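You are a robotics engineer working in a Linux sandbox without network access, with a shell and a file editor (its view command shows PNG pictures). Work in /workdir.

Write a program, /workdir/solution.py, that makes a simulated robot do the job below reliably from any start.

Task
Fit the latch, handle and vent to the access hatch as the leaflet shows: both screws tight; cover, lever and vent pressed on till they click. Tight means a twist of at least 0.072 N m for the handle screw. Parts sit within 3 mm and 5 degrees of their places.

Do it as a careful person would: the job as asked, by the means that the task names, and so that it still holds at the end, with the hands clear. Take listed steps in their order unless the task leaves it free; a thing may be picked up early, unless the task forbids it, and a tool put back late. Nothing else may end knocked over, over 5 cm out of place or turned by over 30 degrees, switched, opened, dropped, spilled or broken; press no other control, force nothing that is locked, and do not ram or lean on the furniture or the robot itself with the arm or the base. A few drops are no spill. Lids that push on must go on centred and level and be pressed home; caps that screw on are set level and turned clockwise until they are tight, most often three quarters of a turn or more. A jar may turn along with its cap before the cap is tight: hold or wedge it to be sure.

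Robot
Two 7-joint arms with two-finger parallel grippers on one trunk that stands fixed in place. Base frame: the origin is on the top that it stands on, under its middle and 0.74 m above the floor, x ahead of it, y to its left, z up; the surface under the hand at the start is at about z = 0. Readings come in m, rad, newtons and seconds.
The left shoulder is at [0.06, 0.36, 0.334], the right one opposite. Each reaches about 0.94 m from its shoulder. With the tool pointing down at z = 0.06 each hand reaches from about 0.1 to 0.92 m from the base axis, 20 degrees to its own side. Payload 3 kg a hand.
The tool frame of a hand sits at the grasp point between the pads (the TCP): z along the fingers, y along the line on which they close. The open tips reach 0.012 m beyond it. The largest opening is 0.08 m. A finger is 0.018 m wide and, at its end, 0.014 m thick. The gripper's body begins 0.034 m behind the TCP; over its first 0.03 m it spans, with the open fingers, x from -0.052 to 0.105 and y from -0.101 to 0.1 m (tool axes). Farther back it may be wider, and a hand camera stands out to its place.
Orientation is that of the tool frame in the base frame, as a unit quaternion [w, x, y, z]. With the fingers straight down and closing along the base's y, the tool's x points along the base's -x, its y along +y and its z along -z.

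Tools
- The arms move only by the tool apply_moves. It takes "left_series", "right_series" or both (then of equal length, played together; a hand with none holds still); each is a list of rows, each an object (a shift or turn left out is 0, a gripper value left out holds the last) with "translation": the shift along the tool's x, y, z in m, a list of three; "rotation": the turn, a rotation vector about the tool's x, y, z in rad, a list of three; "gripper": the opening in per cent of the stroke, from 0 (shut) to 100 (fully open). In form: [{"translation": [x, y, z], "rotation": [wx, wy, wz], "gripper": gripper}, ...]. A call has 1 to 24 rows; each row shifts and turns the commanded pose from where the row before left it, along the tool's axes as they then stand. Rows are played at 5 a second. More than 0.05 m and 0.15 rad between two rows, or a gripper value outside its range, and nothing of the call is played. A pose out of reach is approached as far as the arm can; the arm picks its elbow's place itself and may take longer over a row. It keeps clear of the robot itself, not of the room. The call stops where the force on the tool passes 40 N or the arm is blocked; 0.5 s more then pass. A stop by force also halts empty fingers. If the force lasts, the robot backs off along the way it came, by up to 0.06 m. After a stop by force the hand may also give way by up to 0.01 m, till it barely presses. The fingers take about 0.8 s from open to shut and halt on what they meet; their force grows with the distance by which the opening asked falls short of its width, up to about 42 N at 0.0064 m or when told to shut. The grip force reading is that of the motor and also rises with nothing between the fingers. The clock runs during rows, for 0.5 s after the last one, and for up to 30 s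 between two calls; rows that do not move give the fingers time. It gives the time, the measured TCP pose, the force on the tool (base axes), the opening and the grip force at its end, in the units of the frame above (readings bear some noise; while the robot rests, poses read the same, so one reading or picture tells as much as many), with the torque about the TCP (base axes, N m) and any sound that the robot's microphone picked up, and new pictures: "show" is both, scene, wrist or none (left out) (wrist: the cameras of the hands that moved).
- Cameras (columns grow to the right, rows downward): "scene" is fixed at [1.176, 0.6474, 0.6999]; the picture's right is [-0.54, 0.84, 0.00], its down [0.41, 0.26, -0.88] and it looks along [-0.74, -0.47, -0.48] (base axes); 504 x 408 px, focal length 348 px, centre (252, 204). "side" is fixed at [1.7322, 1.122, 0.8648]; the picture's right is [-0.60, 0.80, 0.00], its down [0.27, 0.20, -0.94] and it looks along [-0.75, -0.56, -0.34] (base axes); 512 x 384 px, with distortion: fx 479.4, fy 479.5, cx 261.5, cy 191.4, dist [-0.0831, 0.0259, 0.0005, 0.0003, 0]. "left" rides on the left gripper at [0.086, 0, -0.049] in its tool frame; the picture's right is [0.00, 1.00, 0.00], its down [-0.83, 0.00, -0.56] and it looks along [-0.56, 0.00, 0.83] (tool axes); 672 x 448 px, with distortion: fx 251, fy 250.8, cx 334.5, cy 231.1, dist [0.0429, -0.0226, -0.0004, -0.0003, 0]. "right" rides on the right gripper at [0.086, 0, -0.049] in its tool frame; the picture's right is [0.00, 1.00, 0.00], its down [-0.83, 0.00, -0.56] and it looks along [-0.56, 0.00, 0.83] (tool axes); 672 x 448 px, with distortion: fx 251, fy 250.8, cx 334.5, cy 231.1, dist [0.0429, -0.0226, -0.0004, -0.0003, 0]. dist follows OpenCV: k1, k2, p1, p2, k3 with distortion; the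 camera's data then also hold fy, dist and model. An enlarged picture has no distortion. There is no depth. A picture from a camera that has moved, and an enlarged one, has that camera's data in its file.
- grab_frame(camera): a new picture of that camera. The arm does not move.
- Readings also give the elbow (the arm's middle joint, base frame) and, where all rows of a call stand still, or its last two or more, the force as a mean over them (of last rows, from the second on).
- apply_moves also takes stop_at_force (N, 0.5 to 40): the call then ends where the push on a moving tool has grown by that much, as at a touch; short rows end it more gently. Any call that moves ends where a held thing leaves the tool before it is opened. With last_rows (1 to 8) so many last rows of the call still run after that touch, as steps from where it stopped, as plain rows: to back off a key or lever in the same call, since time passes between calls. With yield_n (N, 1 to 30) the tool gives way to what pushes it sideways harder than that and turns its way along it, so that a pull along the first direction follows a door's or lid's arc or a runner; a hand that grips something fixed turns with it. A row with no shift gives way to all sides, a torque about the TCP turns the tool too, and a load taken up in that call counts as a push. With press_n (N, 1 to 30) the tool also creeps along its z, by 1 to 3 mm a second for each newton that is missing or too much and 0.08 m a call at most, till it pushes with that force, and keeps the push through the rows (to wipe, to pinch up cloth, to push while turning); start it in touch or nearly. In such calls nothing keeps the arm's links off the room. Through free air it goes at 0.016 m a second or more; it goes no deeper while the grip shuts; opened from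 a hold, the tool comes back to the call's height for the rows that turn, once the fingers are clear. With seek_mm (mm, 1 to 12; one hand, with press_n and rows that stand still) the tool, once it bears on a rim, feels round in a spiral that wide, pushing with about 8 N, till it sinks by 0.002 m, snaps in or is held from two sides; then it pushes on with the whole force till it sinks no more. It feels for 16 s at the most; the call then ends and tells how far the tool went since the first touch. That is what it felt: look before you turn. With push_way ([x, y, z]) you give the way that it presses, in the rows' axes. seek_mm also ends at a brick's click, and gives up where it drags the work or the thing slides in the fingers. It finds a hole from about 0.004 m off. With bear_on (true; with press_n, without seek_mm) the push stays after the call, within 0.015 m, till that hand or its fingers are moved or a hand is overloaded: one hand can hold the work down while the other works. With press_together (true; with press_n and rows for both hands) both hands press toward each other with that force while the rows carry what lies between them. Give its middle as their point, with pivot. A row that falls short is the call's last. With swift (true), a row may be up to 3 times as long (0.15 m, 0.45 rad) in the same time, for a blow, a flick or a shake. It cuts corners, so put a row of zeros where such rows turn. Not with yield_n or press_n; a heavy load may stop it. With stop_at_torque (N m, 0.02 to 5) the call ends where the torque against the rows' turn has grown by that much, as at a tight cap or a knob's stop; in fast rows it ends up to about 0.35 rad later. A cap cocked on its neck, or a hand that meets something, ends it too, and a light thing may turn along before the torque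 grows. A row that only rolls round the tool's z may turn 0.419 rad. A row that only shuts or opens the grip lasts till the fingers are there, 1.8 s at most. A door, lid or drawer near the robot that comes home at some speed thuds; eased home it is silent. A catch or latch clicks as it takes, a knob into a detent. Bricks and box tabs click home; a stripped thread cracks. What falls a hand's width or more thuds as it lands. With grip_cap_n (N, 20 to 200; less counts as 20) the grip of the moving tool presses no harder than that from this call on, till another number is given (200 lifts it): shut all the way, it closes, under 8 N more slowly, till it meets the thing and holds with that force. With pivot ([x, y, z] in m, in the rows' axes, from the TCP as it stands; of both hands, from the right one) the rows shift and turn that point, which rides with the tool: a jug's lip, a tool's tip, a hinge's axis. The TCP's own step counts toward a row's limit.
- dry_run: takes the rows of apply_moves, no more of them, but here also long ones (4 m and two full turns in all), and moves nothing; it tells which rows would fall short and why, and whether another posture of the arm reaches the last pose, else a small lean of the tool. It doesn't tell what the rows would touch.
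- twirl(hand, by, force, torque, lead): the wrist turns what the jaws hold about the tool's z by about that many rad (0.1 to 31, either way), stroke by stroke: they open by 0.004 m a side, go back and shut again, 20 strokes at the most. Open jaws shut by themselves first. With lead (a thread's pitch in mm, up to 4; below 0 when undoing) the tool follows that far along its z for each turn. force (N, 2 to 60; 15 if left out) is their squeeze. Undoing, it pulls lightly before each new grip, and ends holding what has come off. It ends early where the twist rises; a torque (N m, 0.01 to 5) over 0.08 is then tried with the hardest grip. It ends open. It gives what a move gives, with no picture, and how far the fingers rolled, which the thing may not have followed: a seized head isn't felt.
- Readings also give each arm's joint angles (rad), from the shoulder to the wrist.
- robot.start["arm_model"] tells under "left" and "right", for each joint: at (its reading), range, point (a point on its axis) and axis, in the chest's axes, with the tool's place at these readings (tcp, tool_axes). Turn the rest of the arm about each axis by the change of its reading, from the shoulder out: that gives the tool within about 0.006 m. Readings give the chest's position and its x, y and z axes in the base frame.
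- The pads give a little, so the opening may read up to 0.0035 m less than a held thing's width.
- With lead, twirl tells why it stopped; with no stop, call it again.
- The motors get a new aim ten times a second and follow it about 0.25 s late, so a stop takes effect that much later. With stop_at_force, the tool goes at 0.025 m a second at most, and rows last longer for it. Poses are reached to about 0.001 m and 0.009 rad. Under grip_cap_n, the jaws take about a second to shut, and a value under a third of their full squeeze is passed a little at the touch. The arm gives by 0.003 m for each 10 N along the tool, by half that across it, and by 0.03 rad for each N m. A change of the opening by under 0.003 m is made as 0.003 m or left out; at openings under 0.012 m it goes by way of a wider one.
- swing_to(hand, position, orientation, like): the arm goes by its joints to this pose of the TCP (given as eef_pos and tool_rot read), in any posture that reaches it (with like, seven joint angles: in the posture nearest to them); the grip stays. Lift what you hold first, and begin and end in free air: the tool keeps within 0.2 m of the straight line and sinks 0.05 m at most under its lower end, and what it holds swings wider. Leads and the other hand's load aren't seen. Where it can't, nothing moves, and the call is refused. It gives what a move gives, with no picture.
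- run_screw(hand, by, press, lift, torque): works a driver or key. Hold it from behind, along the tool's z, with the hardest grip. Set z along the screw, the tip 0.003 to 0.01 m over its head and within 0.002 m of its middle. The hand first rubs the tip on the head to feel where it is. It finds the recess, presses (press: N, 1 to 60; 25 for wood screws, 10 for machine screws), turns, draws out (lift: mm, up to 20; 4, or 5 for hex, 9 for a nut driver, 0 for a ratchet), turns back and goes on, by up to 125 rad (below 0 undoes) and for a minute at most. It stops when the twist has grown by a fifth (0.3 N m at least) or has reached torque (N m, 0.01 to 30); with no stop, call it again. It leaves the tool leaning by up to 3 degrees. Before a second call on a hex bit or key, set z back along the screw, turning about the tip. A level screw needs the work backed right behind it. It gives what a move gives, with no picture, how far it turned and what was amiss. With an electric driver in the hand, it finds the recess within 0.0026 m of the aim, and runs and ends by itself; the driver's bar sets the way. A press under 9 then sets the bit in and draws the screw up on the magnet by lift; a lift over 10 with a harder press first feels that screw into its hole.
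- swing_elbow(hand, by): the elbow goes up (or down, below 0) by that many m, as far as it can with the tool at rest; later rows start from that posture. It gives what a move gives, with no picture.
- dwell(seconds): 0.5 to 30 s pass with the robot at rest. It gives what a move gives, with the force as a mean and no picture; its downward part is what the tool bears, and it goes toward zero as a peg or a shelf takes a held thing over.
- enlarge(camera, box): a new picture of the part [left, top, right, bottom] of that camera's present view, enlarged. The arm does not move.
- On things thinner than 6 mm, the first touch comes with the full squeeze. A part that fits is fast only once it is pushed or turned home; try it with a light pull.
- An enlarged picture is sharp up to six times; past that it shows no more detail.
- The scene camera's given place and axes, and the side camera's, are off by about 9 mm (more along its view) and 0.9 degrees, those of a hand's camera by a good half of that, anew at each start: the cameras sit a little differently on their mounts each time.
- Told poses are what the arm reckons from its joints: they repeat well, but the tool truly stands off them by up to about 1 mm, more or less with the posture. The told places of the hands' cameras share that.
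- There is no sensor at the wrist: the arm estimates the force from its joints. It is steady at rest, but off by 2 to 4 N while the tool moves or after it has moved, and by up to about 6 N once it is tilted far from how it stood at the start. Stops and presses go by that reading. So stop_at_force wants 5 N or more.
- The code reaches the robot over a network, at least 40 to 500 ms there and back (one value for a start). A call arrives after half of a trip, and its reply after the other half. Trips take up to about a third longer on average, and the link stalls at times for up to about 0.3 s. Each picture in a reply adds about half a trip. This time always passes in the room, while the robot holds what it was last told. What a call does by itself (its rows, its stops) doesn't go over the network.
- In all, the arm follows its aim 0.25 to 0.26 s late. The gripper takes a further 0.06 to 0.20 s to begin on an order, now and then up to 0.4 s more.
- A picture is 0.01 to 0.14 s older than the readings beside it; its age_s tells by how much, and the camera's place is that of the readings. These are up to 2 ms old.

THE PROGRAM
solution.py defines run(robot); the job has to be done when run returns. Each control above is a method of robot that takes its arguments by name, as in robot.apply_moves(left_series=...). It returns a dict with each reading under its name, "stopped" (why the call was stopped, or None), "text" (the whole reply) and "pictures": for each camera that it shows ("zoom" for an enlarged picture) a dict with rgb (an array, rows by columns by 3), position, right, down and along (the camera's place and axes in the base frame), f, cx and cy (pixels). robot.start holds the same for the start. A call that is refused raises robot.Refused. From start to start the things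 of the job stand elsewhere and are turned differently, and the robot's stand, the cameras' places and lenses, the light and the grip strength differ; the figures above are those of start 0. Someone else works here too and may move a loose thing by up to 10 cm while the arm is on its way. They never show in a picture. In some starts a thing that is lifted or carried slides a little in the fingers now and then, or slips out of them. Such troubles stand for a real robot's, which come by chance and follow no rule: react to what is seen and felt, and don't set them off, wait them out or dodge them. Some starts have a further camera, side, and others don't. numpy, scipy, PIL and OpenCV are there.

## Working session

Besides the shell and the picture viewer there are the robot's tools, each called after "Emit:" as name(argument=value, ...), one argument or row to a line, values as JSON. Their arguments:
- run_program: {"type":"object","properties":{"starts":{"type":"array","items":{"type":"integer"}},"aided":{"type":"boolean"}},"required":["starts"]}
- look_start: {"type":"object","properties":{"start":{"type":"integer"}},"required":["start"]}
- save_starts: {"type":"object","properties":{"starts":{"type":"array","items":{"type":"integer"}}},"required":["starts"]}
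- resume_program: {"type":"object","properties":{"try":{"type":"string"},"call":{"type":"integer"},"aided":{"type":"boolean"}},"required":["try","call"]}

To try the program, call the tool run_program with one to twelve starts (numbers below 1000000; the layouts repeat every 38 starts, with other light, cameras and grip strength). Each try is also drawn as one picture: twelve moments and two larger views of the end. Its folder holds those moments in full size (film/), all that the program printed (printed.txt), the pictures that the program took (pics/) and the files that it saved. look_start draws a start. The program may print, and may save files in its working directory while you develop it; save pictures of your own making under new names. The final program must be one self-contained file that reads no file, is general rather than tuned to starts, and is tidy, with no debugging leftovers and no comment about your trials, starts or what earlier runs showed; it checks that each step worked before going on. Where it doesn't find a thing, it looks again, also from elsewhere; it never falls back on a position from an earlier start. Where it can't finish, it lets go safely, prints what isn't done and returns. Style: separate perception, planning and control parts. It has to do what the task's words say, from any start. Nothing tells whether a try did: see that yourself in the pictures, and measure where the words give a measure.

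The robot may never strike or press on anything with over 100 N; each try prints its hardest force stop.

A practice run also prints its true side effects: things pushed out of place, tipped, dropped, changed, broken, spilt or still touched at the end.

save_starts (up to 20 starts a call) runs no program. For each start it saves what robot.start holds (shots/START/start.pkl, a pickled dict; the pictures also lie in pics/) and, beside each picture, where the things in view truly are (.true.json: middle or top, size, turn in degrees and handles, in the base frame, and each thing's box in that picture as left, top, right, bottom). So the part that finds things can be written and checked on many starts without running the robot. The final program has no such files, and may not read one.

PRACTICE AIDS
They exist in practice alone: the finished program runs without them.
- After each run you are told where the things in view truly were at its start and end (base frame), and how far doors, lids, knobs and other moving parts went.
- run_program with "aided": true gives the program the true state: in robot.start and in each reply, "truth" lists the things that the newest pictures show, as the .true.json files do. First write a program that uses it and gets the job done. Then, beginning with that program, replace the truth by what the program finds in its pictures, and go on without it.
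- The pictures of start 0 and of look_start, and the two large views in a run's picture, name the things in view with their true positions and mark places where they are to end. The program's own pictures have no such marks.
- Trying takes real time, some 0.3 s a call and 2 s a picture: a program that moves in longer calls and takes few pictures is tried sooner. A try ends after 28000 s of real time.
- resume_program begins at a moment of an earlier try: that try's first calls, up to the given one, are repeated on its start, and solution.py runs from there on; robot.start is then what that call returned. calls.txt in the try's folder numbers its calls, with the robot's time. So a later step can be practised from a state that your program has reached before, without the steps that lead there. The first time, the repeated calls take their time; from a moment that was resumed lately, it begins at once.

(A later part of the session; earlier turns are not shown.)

Emit:
run_program(
  starts=[12],
)

```text
start 12: the program ran to its end; ended at 726 s after 382 calls; force stops 0; side effects: none; picture: runs/024_start12/film.png
truly, at the start (base frame, m): access hatch middle [0.517, 0.104, 0.029], turned 177.0 degrees; tubular latch middle [0.525, 0.288, 0.009], turned 40.0 degrees; square spindle middle [0.261, 0.212, 0.04], turned 180.0 degrees; spring cassette middle [0.81, 0.22, 0.005], turned -17.0 degrees; inner rose plate middle [0.737, 0.135, 0.005], turned 3.0 degrees; handle screw middle [0.439, 0.292, 0.003], turned 143.0 degrees; handle screw middle [0.449, 0.242, 0.003], turned 136.0 degrees; rose cover middle [0.661, 0.26, 0.008], turned -94.0 degrees; lever handle middle [0.334, 0.293, 0.034], turned -90.0 degrees; round vent middle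 [0.792, 0.282, 0.011], turned -180.0 degrees; access hatch leaflet middle [0.528, -0.114, 0.203], turned 180.0 degrees; electric cross screwdriver middle [0.293, 0.091, 0.159], turned 180.0 degrees; heating manifold leaflet middle [0.522, -0.331, 0.203], turned 0.0 degrees
truly, at the end (base frame, m): access hatch middle [0.587, 0.102, 0.029], turned 178.0 degrees; tubular latch middle [0.528, 0.174, 0.031], turned 178.0 degrees; square spindle middle [0.527, 0.147, 0.054], turned 88.0 degrees; spring cassette middle [0.527, 0.147, 0.045], turned -83.0 degrees; inner rose plate middle [0.527, 0.147, 0.057], turned -2.0 degrees; handle screw middle [0.463, 0.274, 0.003], turned 128.0 degrees; rose cover middle [0.661, 0.26, 0.008], turned -94.0 degrees; lever handle middle [0.334, 0.293, 0.034], turned -90.0 degrees; round vent middle [0.792, 0.282, 0.011], turned -180.0 degrees; electric cross screwdriver middle [0.293, 0.091, 0.159], turned 180.0 degrees; access hatch leaflet middle [0.528, -0.114, 0.203], turned 180.0 degrees; heating manifold leaflet middle [0.522, -0.331, 0.203], turned 0.0 degrees
truly, parts that move: way bar (green end pushed in: it drives in; red: o slides from -5 (shut) to 5 (open) mm: 5 at the start, 5 to 5 on the way, 5 at the end; electric cross screwdriver shaft turns from 0 (shut) to 360 (open) degrees: -0 at the start, -0 to -0 on the way, -0 at the end
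ate_hatch hatch s0.93 sh0.79 d [-0.6 0.0 -0.0][-0.0 0.0 -0.0]
  #298 t543 65 confirm screw s0.44 sh1.00 d [4.0 8.0 -0.1][-0.0 -0.0 177.2]
  #298 t543 66 confirm screw s0.48 sh1.00 d [-0.3 3.5 -8.3][8.1 5.0 -9.6]
  #310 t564 67 confirm screw s0.64 sh1.00 d [1.0 0.2 -0.7][-2.4 1.5 6.1]
  #310 t564 68 confirm screw s0.75 sh1.00 d [0.5 -1.3 -3.7][-12.3 2.8 3.5]
  #310 t564 MAKEWAY first screw False
Trouble while trying to fit the first screw: the hand can't get at the first screw.
  #312 t583 69 locate_hatch hatch s0.92 sh0.80 d [0.3 0.1 0.0][0.0 0.0 -0.1]
  #336 t617 70 review screw s0.64 sh1.00 d [0.8 0.2 0.1][0.1 -0.1 -0.1]
  #336 t617 71 review screw s0.60 sh1.00 d [-0.0 -0.8 -0.2][-0.3 -0.4 0.6]
  #336 t617 72 review cover s0.84 sh1.00 d [0.3 0.3 -0.1][-0.2 0.1 0.0]
  #336 t617 73 review lever s0.56 sh0.97 d [0.4 -0.6 0.0][1.0 -0.3 0.1]
  #336 t617 74 review vent s0.93 sh1.00 d [-0.0 -0.3 -0.0][-0.1 -0.1 0.3]
  #341 t625 75 confirm screw s0.65 sh1.00 d [4.2 7.4 -1.5][-0.1 -0.1 -179.5]
  #341 t625 76 confirm screw s0.77 sh1.00 d [0.4 0.8 2.4][-8.6 -12.7 1.0]
  #341 t625 MAKEWAY first screw False
Trouble while trying to fit the first screw: the hand can't get at the first screw.
  #343 t642 77 locate_hatch hatch s0.92 sh0.80 d [-0.1 -0.3 0.0][0.0 0.0 -0.0]
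  #347 t648 78 confirm screw s0.65 sh1.00 d [3.9 6.5 -1.5][0.0 0.1 -178.4]
  #347 t648 79 confirm screw s0.77 sh1.00 d [0.1 -0.3 -0.4][-6.8 -11.1 1.8]
  #347 t648 MAKEWAY first screw False
  #347 t648 PARK lever
  #351 t669 80 confirm lever s0.65 sh1.00 d [0.6 0.5 2.3][4.3 0.0 -0.3]
  #351 t669 PARK lever
  #355 t680 81 confirm lever s0.63 sh1.00 d [0.0 0.5 -0.2][0.5 -0.1 -0.0]
  #355 t680 PARK second screw
  #360 t691 82 confirm screw s0.71 sh1.00 d [-0.4 -0.1 -0.1][-0.5 -0.5 6.1]
  #360 t691 TAKE second screw lean 6 open 17  tcp [9.5 0.0 1.8]
  #362 t695 83 glance screw s0.70 sh1.00 d [0.6 0.1 -0.0][-0.0 -0.0 -3.1]
  #367 t705 84 measure_load screw s0.84 sh0.73 d [0.4 0.4 -0.1][-1.1 0.3 0.4]
  #367 t705 gap 7.7
  #369 t710 85 measure_load screw s0.79 sh0.73 d [0.1 -0.1 0.1][0.4 -2.1 0.4]
  #371 t714 LETGO second screw lean 6 F [0.1 -0.3 -1.2] at [218.1 -22.3 6.1][2.0 -94.1 1.2]
  #377 t726 86 confirm screw s0.68 sh1.00 d [3.6 7.3 -1.0][-0.5 -0.8 -179.5]
  #377 t726 87 confirm screw s0.82 sh1.00 d [-0.4 0.3 0.8][4.1 5.0 -0.5]
  #377 t726 MAKEWAY first screw False
Trouble while trying to fit the first screw: the hand can't get at the first screw.
GAVE UP fit the first screw
END real 861 calls 377 t 725.7
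```

```bash
cd /workdir; cut -c1-200 runs/024_start12/printed.txt | head -150
```

```text
STEP 0 find the hatch and the parts real 0
  #46 t76 SURVEY left mount [-4.0 0.3 5.2][-0.3 0.6 -0.0] missing []
 ck 1 call 46
STEP 1 fit the latch real 83
  #50 t93 1 confirm latch s0.90 sh1.00 d [0.5 -0.1 0.2][0.0 -0.0 0.1]
  #50 t93 TAKE latch lean 0 open 28  tcp [0.0 43.0 23.5]
  #53 t98 2 glance latch s0.89 sh1.00 d [-0.8 0.4 0.0][0.0 0.0 0.0]
  #58 t108 3 measure_load latch s0.92 sh0.90 d [-0.2 0.2 0.0][-0.1 0.0 0.1]
  #58 t108 gap 19.4
  #61 t113 4 measure_load latch s0.88 sh0.91 d [-0.1 0.1 0.1][0.0 -0.1 0.0]
  #61 t113 5 refit_hatch hatch s0.89 sh0.14 d [0.5 0.4 -0.0][0.0 0.0 0.1]
  #63 t115 6 measure_load latch s0.89 sh0.90 d [-0.0 -0.0 0.0][0.0 -0.0 0.0]
  #63 t115 7 refit_hatch hatch s0.92 sh0.06 d [0.6 -0.3 0.0][0.0 0.0 0.1]
  #66 t122 LETGO latch lean 0 F [-0.1 2.2 -2.0] at [-61.8 65.1 23.4][0.0 -0.1 -0.1]
  #78 t140 8 refit_hatch hatch s0.89 sh0.29 d [-0.6 -0.1 -0.0][0.0 0.0 -0.1]
  #78 t140 9 inspect latch s0.91 sh0.51 d [-0.8 -0.6 -1.1][-0.7 0.2 -0.1]
 ck 2 call 78
STEP 2 fit the spindle real 148
  #83 t153 10 confirm spindle s0.80 sh0.75 d [0.8 0.2 -3.5][0.0 0.1 -4.7]
  #83 t153 TAKE spindle lean 8 open 16  tcp [0.0 0.4 30.0]
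  #88 t164 11 glance spindle s0.85 sh0.78 d [-0.4 0.9 -0.0][-0.0 -0.0 1.7]
  #93 t172 12 measure_load spindle s0.86 sh0.68 d [-1.9 0.2 -0.5][0.3 -2.0 1.9]
  #93 t172 gap 8.0
REFUSED swing_to {'hand': '', 'position': [0.459, 0.15, 0.145], 'orientation': [0.0, 0.999, -0.008, -0.048], 'like': [1.873, 0.459, -1.355, 2.459, 0.716, 0.81, -3.198]} from [2.075, -0.517, -1.285, 2.
REFUSED swing_to {'hand': '', 'position': [0.457, 0.128, 0.174], 'orientation': [0.26, 0.894, 0.358, 0.067], 'like': [1.974, -0.029, -1.32, 2.62, 1.53, 0.121, -3.23]} from [2.075, -0.517, -1.285, 2.78
REFUSED swing_to {'hand': '', 'position': [0.457, 0.128, 0.174], 'orientation': [0.26, 0.894, 0.358, 0.067], 'like': [1.974, -0.029, -1.32, 2.62, 1.53, 0.121, -3.23]} from [2.021, -0.284, -1.297, 2.71
Trouble while trying to fit the spindle: a swing was refused (it found no way there; nothing moved).
REFUSED swing_to {'hand': '', 'position': [0.459, 0.15, 0.145], 'orientation': [0.0, 0.999, -0.008, -0.048], 'like': [1.873, 0.459, -1.355, 2.459, 0.716, 0.81, -3.198]} from [2.021, -0.284, -1.297, 2.
REFUSED swing_to {'hand': '', 'position': [0.469, 0.114, 0.174], 'orientation': [0.234, 0.937, 0.254, 0.057], 'like': [1.947, 0.088, -1.326, 2.586, 1.298, 0.29, -3.193]} from [2.021, -0.284, -1.297, 2
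  #98 t179 13 measure_load spindle s0.87 sh0.68 d [0.2 -0.1 -0.4][-0.3 0.8 -0.9]
  #98 t179 14 refit_hatch hatch s0.95 sh0.50 d [-0.6 -0.5 0.0][-0.0 0.0 -0.1]
  #100 t181 15 measure_load spindle s0.88 sh0.66 d [-1.1 0.1 0.5][0.5 5.2 0.2]
  #100 t181 16 refit_hatch hatch s0.95 sh0.47 d [-0.1 0.3 0.0][-0.0 0.0 -0.0]
  #103 t186 LETGO spindle lean 11 F [0.5 0.6 -0.3] at [-62.2 37.5 54.4][0.1 -0.1 -89.8]
  #109 t195 17 refit_hatch hatch s0.97 sh0.29 d [0.5 0.1 0.0][-0.0 0.0 0.0]
  #109 t195 18 inspect spindle s0.81 sh0.58 d [-0.9 -0.9 -0.7][0.2 0.1 -2.1]
 ck 3 call 109
STEP 3 fit the cassette real 212
  #113 t202 19 confirm cassette s0.87 sh1.00 d [0.4 -0.3 0.1][-0.0 0.0 1.7]
  #113 t202 TAKE cassette lean 0 open 32  tcp [0.0 0.0 17.2]
  #116 t210 20 glance cassette s0.84 sh1.00 d [0.4 0.1 -0.0][0.0 0.0 0.3]
  #121 t220 21 measure_load cassette s0.77 sh0.79 d [0.1 0.1 -0.6][0.1 1.0 -0.0]
  #121 t220 gap 22.4
  #123 t224 22 measure_load cassette s0.91 sh0.79 d [-0.1 0.1 0.1][-0.0 0.0 0.0]
  #123 t224 23 refit_hatch hatch s0.93 sh0.52 d [-0.3 0.3 -0.0][0.0 0.0 0.0]
  #125 t225 24 measure_load cassette s0.89 sh0.79 d [0.1 0.0 -0.0][-0.0 0.1 -0.0]
  #125 t225 25 refit_hatch hatch s0.93 sh0.41 d [0.5 -0.1 -0.0][0.0 0.0 0.0]
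  #128 t231 LETGO cassette lean 1 F [0.1 0.0 0.8] at [-61.7 38.1 50.9][0.2 0.1 -45.1]
  #134 t239 26 refit_hatch hatch s0.98 sh0.26 d [-0.3 -0.1 -0.0][-0.0 0.0 0.0]
  #134 t239 27 inspect cassette s0.65 sh0.88 d [0.6 -0.2 0.6][-2.8 -2.6 1.3]
 ck 4 call 134
STEP 4 fit the rose plate real 266
  #138 t245 28 confirm plate s0.92 sh1.00 d [0.6 -0.4 0.5][-0.0 0.2 -0.0]
  #138 t245 TAKE rose plate lean 0 open 60  tcp [0.0 0.0 16.7]
  #141 t250 29 glance plate s0.92 sh1.00 d [-0.3 0.0 0.0][-0.0 0.0 0.0]
Trouble while trying to fit the rose plate: the fingers missed the rose plate.
  #149 t264 30 locate_hatch hatch s0.91 sh0.97 d [-0.5 -0.1 0.0][0.0 0.0 -0.0]
  #153 t269 31 confirm plate s0.05 sh1.00 d [-0.8 0.0 -0.0][-0.0 -0.1 -1.1]
  #153 t269 32 confirm plate s0.05 sh1.00 d [-1.8 1.0 0.7][1.0 -1.3 0.7]
  #164 t284 33 confirm plate s0.91 sh1.00 d [0.1 0.1 0.4][-0.2 -0.1 -0.1]
  #164 t284 TAKE rose plate lean 8 open 60  tcp [0.0 1.5 16.5]
  #166 t287 34 glance plate s0.91 sh1.00 d [0.3 -0.7 0.0][-0.0 0.0 0.2]
  #172 t298 35 measure_load plate s0.91 sh0.92 d [0.3 0.1 -1.0][0.1 0.3 -0.1]
  #172 t298 gap 51.3
  #174 t302 36 measure_load plate s0.91 sh0.92 d [-0.1 0.0 0.1][-0.1 0.0 0.1]
  #174 t302 37 refit_hatch hatch s0.90 sh0.36 d [0.6 0.5 -0.0][0.0 0.0 0.1]
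  #176 t303 38 measure_load plate s0.90 sh0.92 d [0.0 0.0 -0.1][0.1 -0.0 -0.0]
  #176 t303 39 refit_hatch hatch s0.82 sh0.32 d [0.2 -0.2 -0.0][0.0 0.0 -0.0]
  #179 t308 LETGO rose plate lean 8 F [-0.1 0.0 -0.5] at [-61.6 37.7 53.6][0.1 0.1 0.3]
  #185 t316 40 refit_hatch hatch s0.85 sh0.27 d [-0.4 -0.4 0.0][-0.0 0.0 -0.0]
  #185 t316 41 inspect plate s0.89 sh0.78 d [-0.2 0.2 -0.2][0.1 0.3 -0.1]
 ck 5 call 185
STEP 5 fit the first screw real 353
  #190 t323 42 confirm screw s0.69 sh1.00 d [3.7 8.9 -1.3][-0.6 -1.7 179.3]
  #190 t323 43 confirm screw s0.82 sh1.00 d [0.8 1.8 -1.1][-8.9 12.6 -0.8]
  #190 t323 MAKEWAY first screw False
  #190 t323 DRAG [224.7 18.0 -0.0][0.0 0.0 -2.9] -> [299.7 17.9 -0.0][-0.0 -0.0 -2.9]
  #193 t340 44 refit_hatch hatch s0.98 sh0.25 d [0.2 0.1 -0.0][-0.0 0.0 0.1]
  #200 t354 45 locate_hatch hatch s0.92 sh0.75 d [-1.5 0.5 -0.0][-0.0 0.0 0.0]
  #204 t361 46 confirm screw s0.71 sh1.00 d [0.1 1.0 0.2][-1.7 0.7 3.0]
  #204 t361 TAKE first screw lean 8 open 34  tcp [9.9 1.3 -9.2]
  #208 t376 47 glance screw s0.57 sh1.00 d [0.8 -0.7 -0.0][-0.0 0.0 -3.9]
Trouble while trying to fit the first screw: the fingers missed the first screw.
  #216 t391 48 locate_hatch hatch s0.97 sh0.80 d [-0.1 0.1 0.0][0.0 0.0 0.1]
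  #220 t397 49 confirm screw s0.40 sh1.00 d [3.7 8.0 -0.4][0.2 0.5 179.4]
  #220 t397 50 confirm screw s0.52 sh1.00 d [2.4 5.0 -3.9][-17.9 15.5 10.4]
  #231 t415 51 confirm screw s0.68 sh1.00 d [1.0 1.3 -0.1][-1.2 0.4 -1.4]
  #231 t415 52 confirm screw s0.73 sh1.00 d [0.1 0.2 -2.3][-8.4 6.8 -1.0]
  #231 t415 TAKE first screw lean 3 open 34  tcp [10.0 -0.0 -9.4]
  #234 t429 53 glance screw s0.57 sh1.00 d [-1.1 0.7 -0.0][-0.0 0.0 -0.5]
Trouble while trying to fit the first screw: the fingers missed the first screw.
  #242 t444 54 locate_hatch hatch s0.88 sh0.88 d [0.3 0.0 0.0][0.0 0.0 -0.0]
  #269 t483 55 review screw s0.42 sh1.00 d [0.4 0.9 0.1][-0.1 0.0 -6.1]
  #269 t483 56 review screw s0.52 sh1.00 d [-0.3 -1.0 -0.0][-0.0 -0.0 -1.8]
  #269 t483 57 review cover s0.87 sh1.00 d [0.5 0.5 -0.0][-0.3 0.2 0.2]
  #269 t483 58 review lever s0.62 sh0.91 d [0.8 0.1 -0.1][3.3 0.6 0.2]
  #269 t483 59 review vent s0.94 sh1.00 d [0.2 0.1 -0.1][-0.1 -0.1 -0.7]
  #273 t490 60 confirm screw s0.39 sh1.00 d [3.5 8.3 -0.4][-0.1 -0.3 179.6]
  #273 t490 61 confirm screw s0.41 sh1.00 d [0.2 1.4 2.9][-11.9 5.5 -7.5]
  #283 t508 62 confirm screw s0.71 sh1.00 d [0.6 0.1 -0.5][-1.7 0.8 -3.7]
  #283 t508 TAKE first screw lean 3 open 34  tcp [10.0 -0.0 -9.4]
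  #286 t522 63 glance screw s0.58 sh1.00 d [-0.4 0.5 -0.0][-0.0 0.0 4.0]
Trouble while trying to fit the first screw: the fingers missed the first screw.
  #294 t537 64 locate_hatch hatch s0.93 sh0.79 d [-0.6 0.0 -0.0][-0.0 0.0 -0.0]
  #298 t543 65 confirm screw s0.44 sh1.00 d [4.0 8.0 -0.1][-0.0 -0.0 177.2]
  #298 t543 66 confirm screw s0.48 sh1.00 d [-0.3 3.5 -8.3][8.1 5.0 -9.6]
  #310 t564 67 confirm screw s0.64 sh1.00 d [1.0 0.2 -0.7][-2.4 1.5 6.1]
  #310 t564 68 confirm screw s0.75 sh1.00 d [0.5 -1.3 -3.7][-12.3 2.8 3.5]
  #310 t564 MAKEWAY first screw False
Trouble while trying to fit the first screw: the hand can't get at the first screw.
  #312 t583 69 locate_hatch hatch s0.92 sh0.80 d [0.3 0.1 0.0][0.0 0.0 -0.1]
  #336 t617 70 review screw s0.64 sh1.00 d [0.8 0.2 0.1][0.1 -0.1 -0.1]
  #336 t617 71 review screw s0.60 sh1.00 d [-0.0 -0.8 -0.2][-0.3 -0.4 0.6]
  #336 t617 72 review cover s0.84 sh1.00 d [0.3 0.3 -0.1][-0.2 0.1 0.0]
  #336 t617 73 review lever s0.56 sh0.97 d [0.4 -0.6 0.0][1.0 -0.3 0.1]
  #336 t617 74 review vent s0.93 sh1.00 d [-0.0 -0.3 -0.0][-0.1 -0.1 0.3]
  #341 t625 75 confirm screw s0.65 sh1.00 d [4.2 7.4 -1.5][-0.1 -0.1 -179.5]
  #341 t625 76 confirm screw s0.77 sh1.00 d [0.4 0.8 2.4][-8.6 -12.7 1.0]
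  #341 t625 MAKEWAY first screw False
Trouble while trying to fit the first screw: the hand can't get at the first screw.
  #343 t642 77 locate_hatch hatch s0.92 sh0.80 d [-0.1 -0.3 0.0][0.0 0.0 -0.0]
  #347 t648 78 confirm screw s0.65 sh1.00 d [3.9 6.5 -1.5][0.0 0.1 -178.4]
  #347 t648 79 confirm screw s0.77 sh1.00 d [0.1 -0.3 -0.4][-6.8 -11.1 1.8]
  #347 t648 MAKEWAY first screw False
  #347 t648 PARK lever
  #351 t669 80 confirm lever s0.65 sh1.00 d [0.6 0.5 2.3][4.3 0.0 -0.3]
  #351 t669 PARK lever
  #355 t680 81 confirm lever s0.63 sh1.00 d [0.0 0.5 -0.2][0.5 -0.1 -0.0]
  #355 t680 PARK second screw
  #360 t691 82 confirm screw s0.71 sh1.00 d [-0.4 -0.1 -0.1][-0.5 -0.5 6.1]
  #360 t691 TAKE second screw lean 6 open 17  tcp [9.5 0.0 1.8]
  #362 t695 83 glance screw s0.70 sh1.00 d [0.6 0.1 -0.0][-0.0 -0.0 -3.1]
  #367 t705 84 measure_load screw s0.84 sh0.73 d [0.4 0.4 -0.1][-1.1 0.3 0.4]
  #367 t705 gap 7.7
  #369 t710 85 measure_load screw s0.79 sh0.73 d [0.1 -0.1 0.1][0.4 -2.1 0.4]
  #371 t714 LETGO second screw lean 6 F [0.1 -0.3 -1.2] at [218.1 -22.3 6.1][2.0 -94.1 1.2]
  #377 t726 86 confirm screw s0.68 sh1.00 d [3.6 7.3 -1.0][-0.5 -0.8 -179.5]
  #377 t726 87 confirm screw s0.82 sh1.00 d [-0.4 0.3 0.8][4.1 5.0 -0.5]
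  #377 t726 MAKEWAY first screw False
Trouble while trying to fit the first screw: the hand can't get at the first screw.
GAVE UP fit the first screw
END real 861 calls 377 t 725.7
```

```bash
cd /workdir; wc src/*.py; echo; cat dev/o1 | cut -c1-260; cat dev/o2 | cut -c1-260; pgrep -a python
```

```text
   120    409   3210 src/a_geometry.py
    99    679   5240 src/b_models.py
   179   1328   9423 src/b_parts.py
   242   1480  12355 src/c_perception.py
   315   2285  17968 src/c_search.py
   108    778   6305 src/d_kinematics.py
   280   1492  13298 src/e_planning.py
   202   1432  11304 src/f_choices.py
   245   1578  12549 src/f_moves.py
   144    757   7339 src/g_control.py
   233   1385  12129 src/h_sight.py
   147    758   7581 src/i_handling.py
   238   1250  11542 src/j_job.py
  2552  15611 130243 total

0 ros:30/30 (fir:2/8) fir:45/45 way:second screw HATCH [60. -0.] 0 (sec:23/8) sec:45/45 (lev:15/15) (lev:30/60) (lev:52/38) lev:30/60 72s
1 (lat:8/8) fir:43/52 (sec:15/4) sec:45/45 (lev:1/0) (lev:45/45) (lev:0/0) (lev:0/0) (lev:0/0) (lev:0/0) (lev:0/0) FAIL loop lever 42s
2 park latch [520, -30] park cassette [535, 60] HATCH [ 15. 105.] 30 (fir:45/0) fir:36/60 (sec:30/0) sec:44/52 (lev:8/8) lev:45/45 49s
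3 park latch [520, 15] HATCH [ 30. 120.] 15 spi:22/23 (cas:38/38) way:first screw HATCH [ 30. -30.] 0 (fir:2/8) fir:45/45 (sec:9/15) sec:45/45 (lev:37/52) lev:30/60 74s
4 (fir:15/4) fir:45/45 sec:43/53 (lev:8/8) (lev:45/45) (lev:0/0) (lev:45/45) lev:30/60 38s
5 (fir:6/0) fir:45/45 way:second screw HATCH [45.  0.] 0 (sec:30/1) (sec:5/2) sec:45/45 (lev:10/8) (lev:0/0) (lev:30/60) (lev:52/38) lev:30/60 66s
6 spi:23/22 (fir:2/8) fir:45/45 (sec:3/3) sec:45/45 (lev:8/15) lev:45/45 ven:23/22 45s
7 way:cassette HATCH [-0. 45.] 30 (cas:30/30) (fir:2/8) fir:45/45 (sec:3/30) sec:45/45 (lev:8/8) (lev:0/0) (lev:0/0) (lev:0/0) (lev:0/0) (lev:0/0) (lev:0/0) FAIL loop lever 90s
8 spi:22/23 (fir:1/8) fir:45/45 (sec:28/22) sec:45/45 (lev:30/60) (lev:45/45) lev:30/60 47s
9 (fir:6/0) fir:45/45 (sec:1/8) sec:45/45 lev:1/0 31s
10 (fir:3/3) fir:45/45 (sec:45/15) (sec:6/0) sec:45/45 (lev:29/37) (lev:38/52) lev:30/60 51s
11 (fir:15/4) fir:45/45 (sec:23/8) sec:45/45 (lev:37/52) lev:30/60 36s
12 (fir:2/8) fir:45/45 (sec:15/4) sec:45/45 lev:22/23 30s
13 way:first screw HATCH [30. -0.] 0 (fir:22/8) fir:36/60 (sec:28/23) sec:38/52 (lev:2/0) lev:45/45 58s
14 (fir:2/7) fir:45/45 (sec:15/3) sec:45/45 (lev:36/30) (lev:45/45) (lev:37/53) lev:30/60 46s
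15 park latch [520, 45] HATCH [-30.  90.] 30 (ros:44/45) (fir:2/45) fir:45/45 (sec:1/8) sec:45/45 (lev:1/0) lev:45/45 55s
16 (lat:7/8) (fir:16/2) fir:45/45 (sec:6/0) sec:45/45 (lev:31/30) (lev:0/0) (lev:30/60) (lev:38/52) lev:30/60 55s
17 cas:23/22 (fir:21/15) fir:45/45 (sec:3/3) sec:45/45 (lev:28/60) (lev:38/52) lev:30/60 36s
18 (fir:13/7) fir:45/45 (sec:15/4) sec:45/45 (lev:20/60) (lev:0/0) (lev:45/45) lev:30/60 41s
19 (fir:6/0) fir:45/45 (sec:2/7) sec:45/45 (lev:37/53) (lev:0/0) (lev:0/0) (lev:0/0) (lev:0/0) (lev:0/0) (lev:0/0) FAIL loop lever 53s
20 [no hatch move] 1s
21 spi:22/23 fir:43/52 sec:43/53 (lev:30/60) (lev:37/53) lev:30/60 28s
22 (fir:3/3) fir:45/45 (sec:15/3) sec:45/45 (lev:15/15) (lev:30/60) (lev:52/37) lev:30/60 44s
23 park latch [505, 210] park first screw [535, -45] park rose cover [400, 165] HATCH [ 0. 75.] 45 (fir:15/3) fir:45/45 (sec:3/3) sec:45/45 (lev:27/0) lev:30/60 52s
24 (fir:30/0) (fir:5/2) fir:45/45 (sec:3/3) sec:45/45 (lev:7/7) (lev:30/60) (lev:53/38) lev:30/60 way:vent HATCH [-15.   0.] 0 ven:30/30 53s
25 (fir:30/0) (fir:1/8) fir:45/45 (sec:30/2) sec:45/45 (lev:22/7) lev:30/60 53s
26 (fir:8/8) fir:45/45 way:second screw HATCH [45. -0.] 0 (sec:39/45) sec:45/45 lev:24/45 48s
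27 (fir:4/2) fir:45/45 (sec:30/3) sec:45/45 lev:2/7 37s
28 (fir:6/0) fir:45/45 way:second screw HATCH [60.  0.] 0 (sec:30/2) sec:45/45 lev:14/60 52s
29 (fir:23/8) fir:45/45 sec:43/53 lev:8/15 22s
30 fir:42/53 (sec:1/7) sec:45/45 (lev:7/7) (lev:0/0) (lev:0/0) (lev:0/0) (lev:0/0) (lev:0/0) (lev:0/0) FAIL loop lever 39s
31 fir:35/60 (sec:3/3) sec:45/45 way:lever [no way 0] FAIL lever 25s
32 ros:23/23 (fir:3/3) fir:45/45 (sec:3/3) sec:45/45 (lev:45/45) (lev:0/0) (lev:45/45) lev:30/60 47s
33 (fir:4/2) fir:45/45 (sec:9/7) sec:45/45 (lev:9/8) (lev:8/8) (lev:30/60) (lev:52/37) lev:30/60 45s
34 fir:43/53 (sec:2/7) sec:45/45 (lev:7/7) (lev:30/60) (lev:0/0) (lev:0/0) (lev:0/0) (lev:0/0) (lev:0/0) FAIL loop lever 37s
35 ros:30/30 (fir:8/8) fir:45/45 (sec:7/8) (sec:5/2) sec:45/45 (lev:7/7) (lev:0/0) (lev:0/0) (lev:0/0) (lev:0/0) (lev:0/0) (lev:0/0) FAIL loop lever 53s
36 (fir:2/7) fir:45/45 way:second screw HATCH [30. -0.] 0 (sec:13/7) sec:45/45 lev:0/0 ven:22/22 51s
37 way:cassette park lever [235, 210] HATCH [-30.   0.] 0 (cas:38/38) (fir:30/0) fir:45/45 (sec:3/30) sec:45/45 (lev:30/60) (lev:0/0) (lev:0/0) (lev:0/0) (lev:0/0) (lev:0/0) (lev:0/0) FAIL loop lever 96s
```

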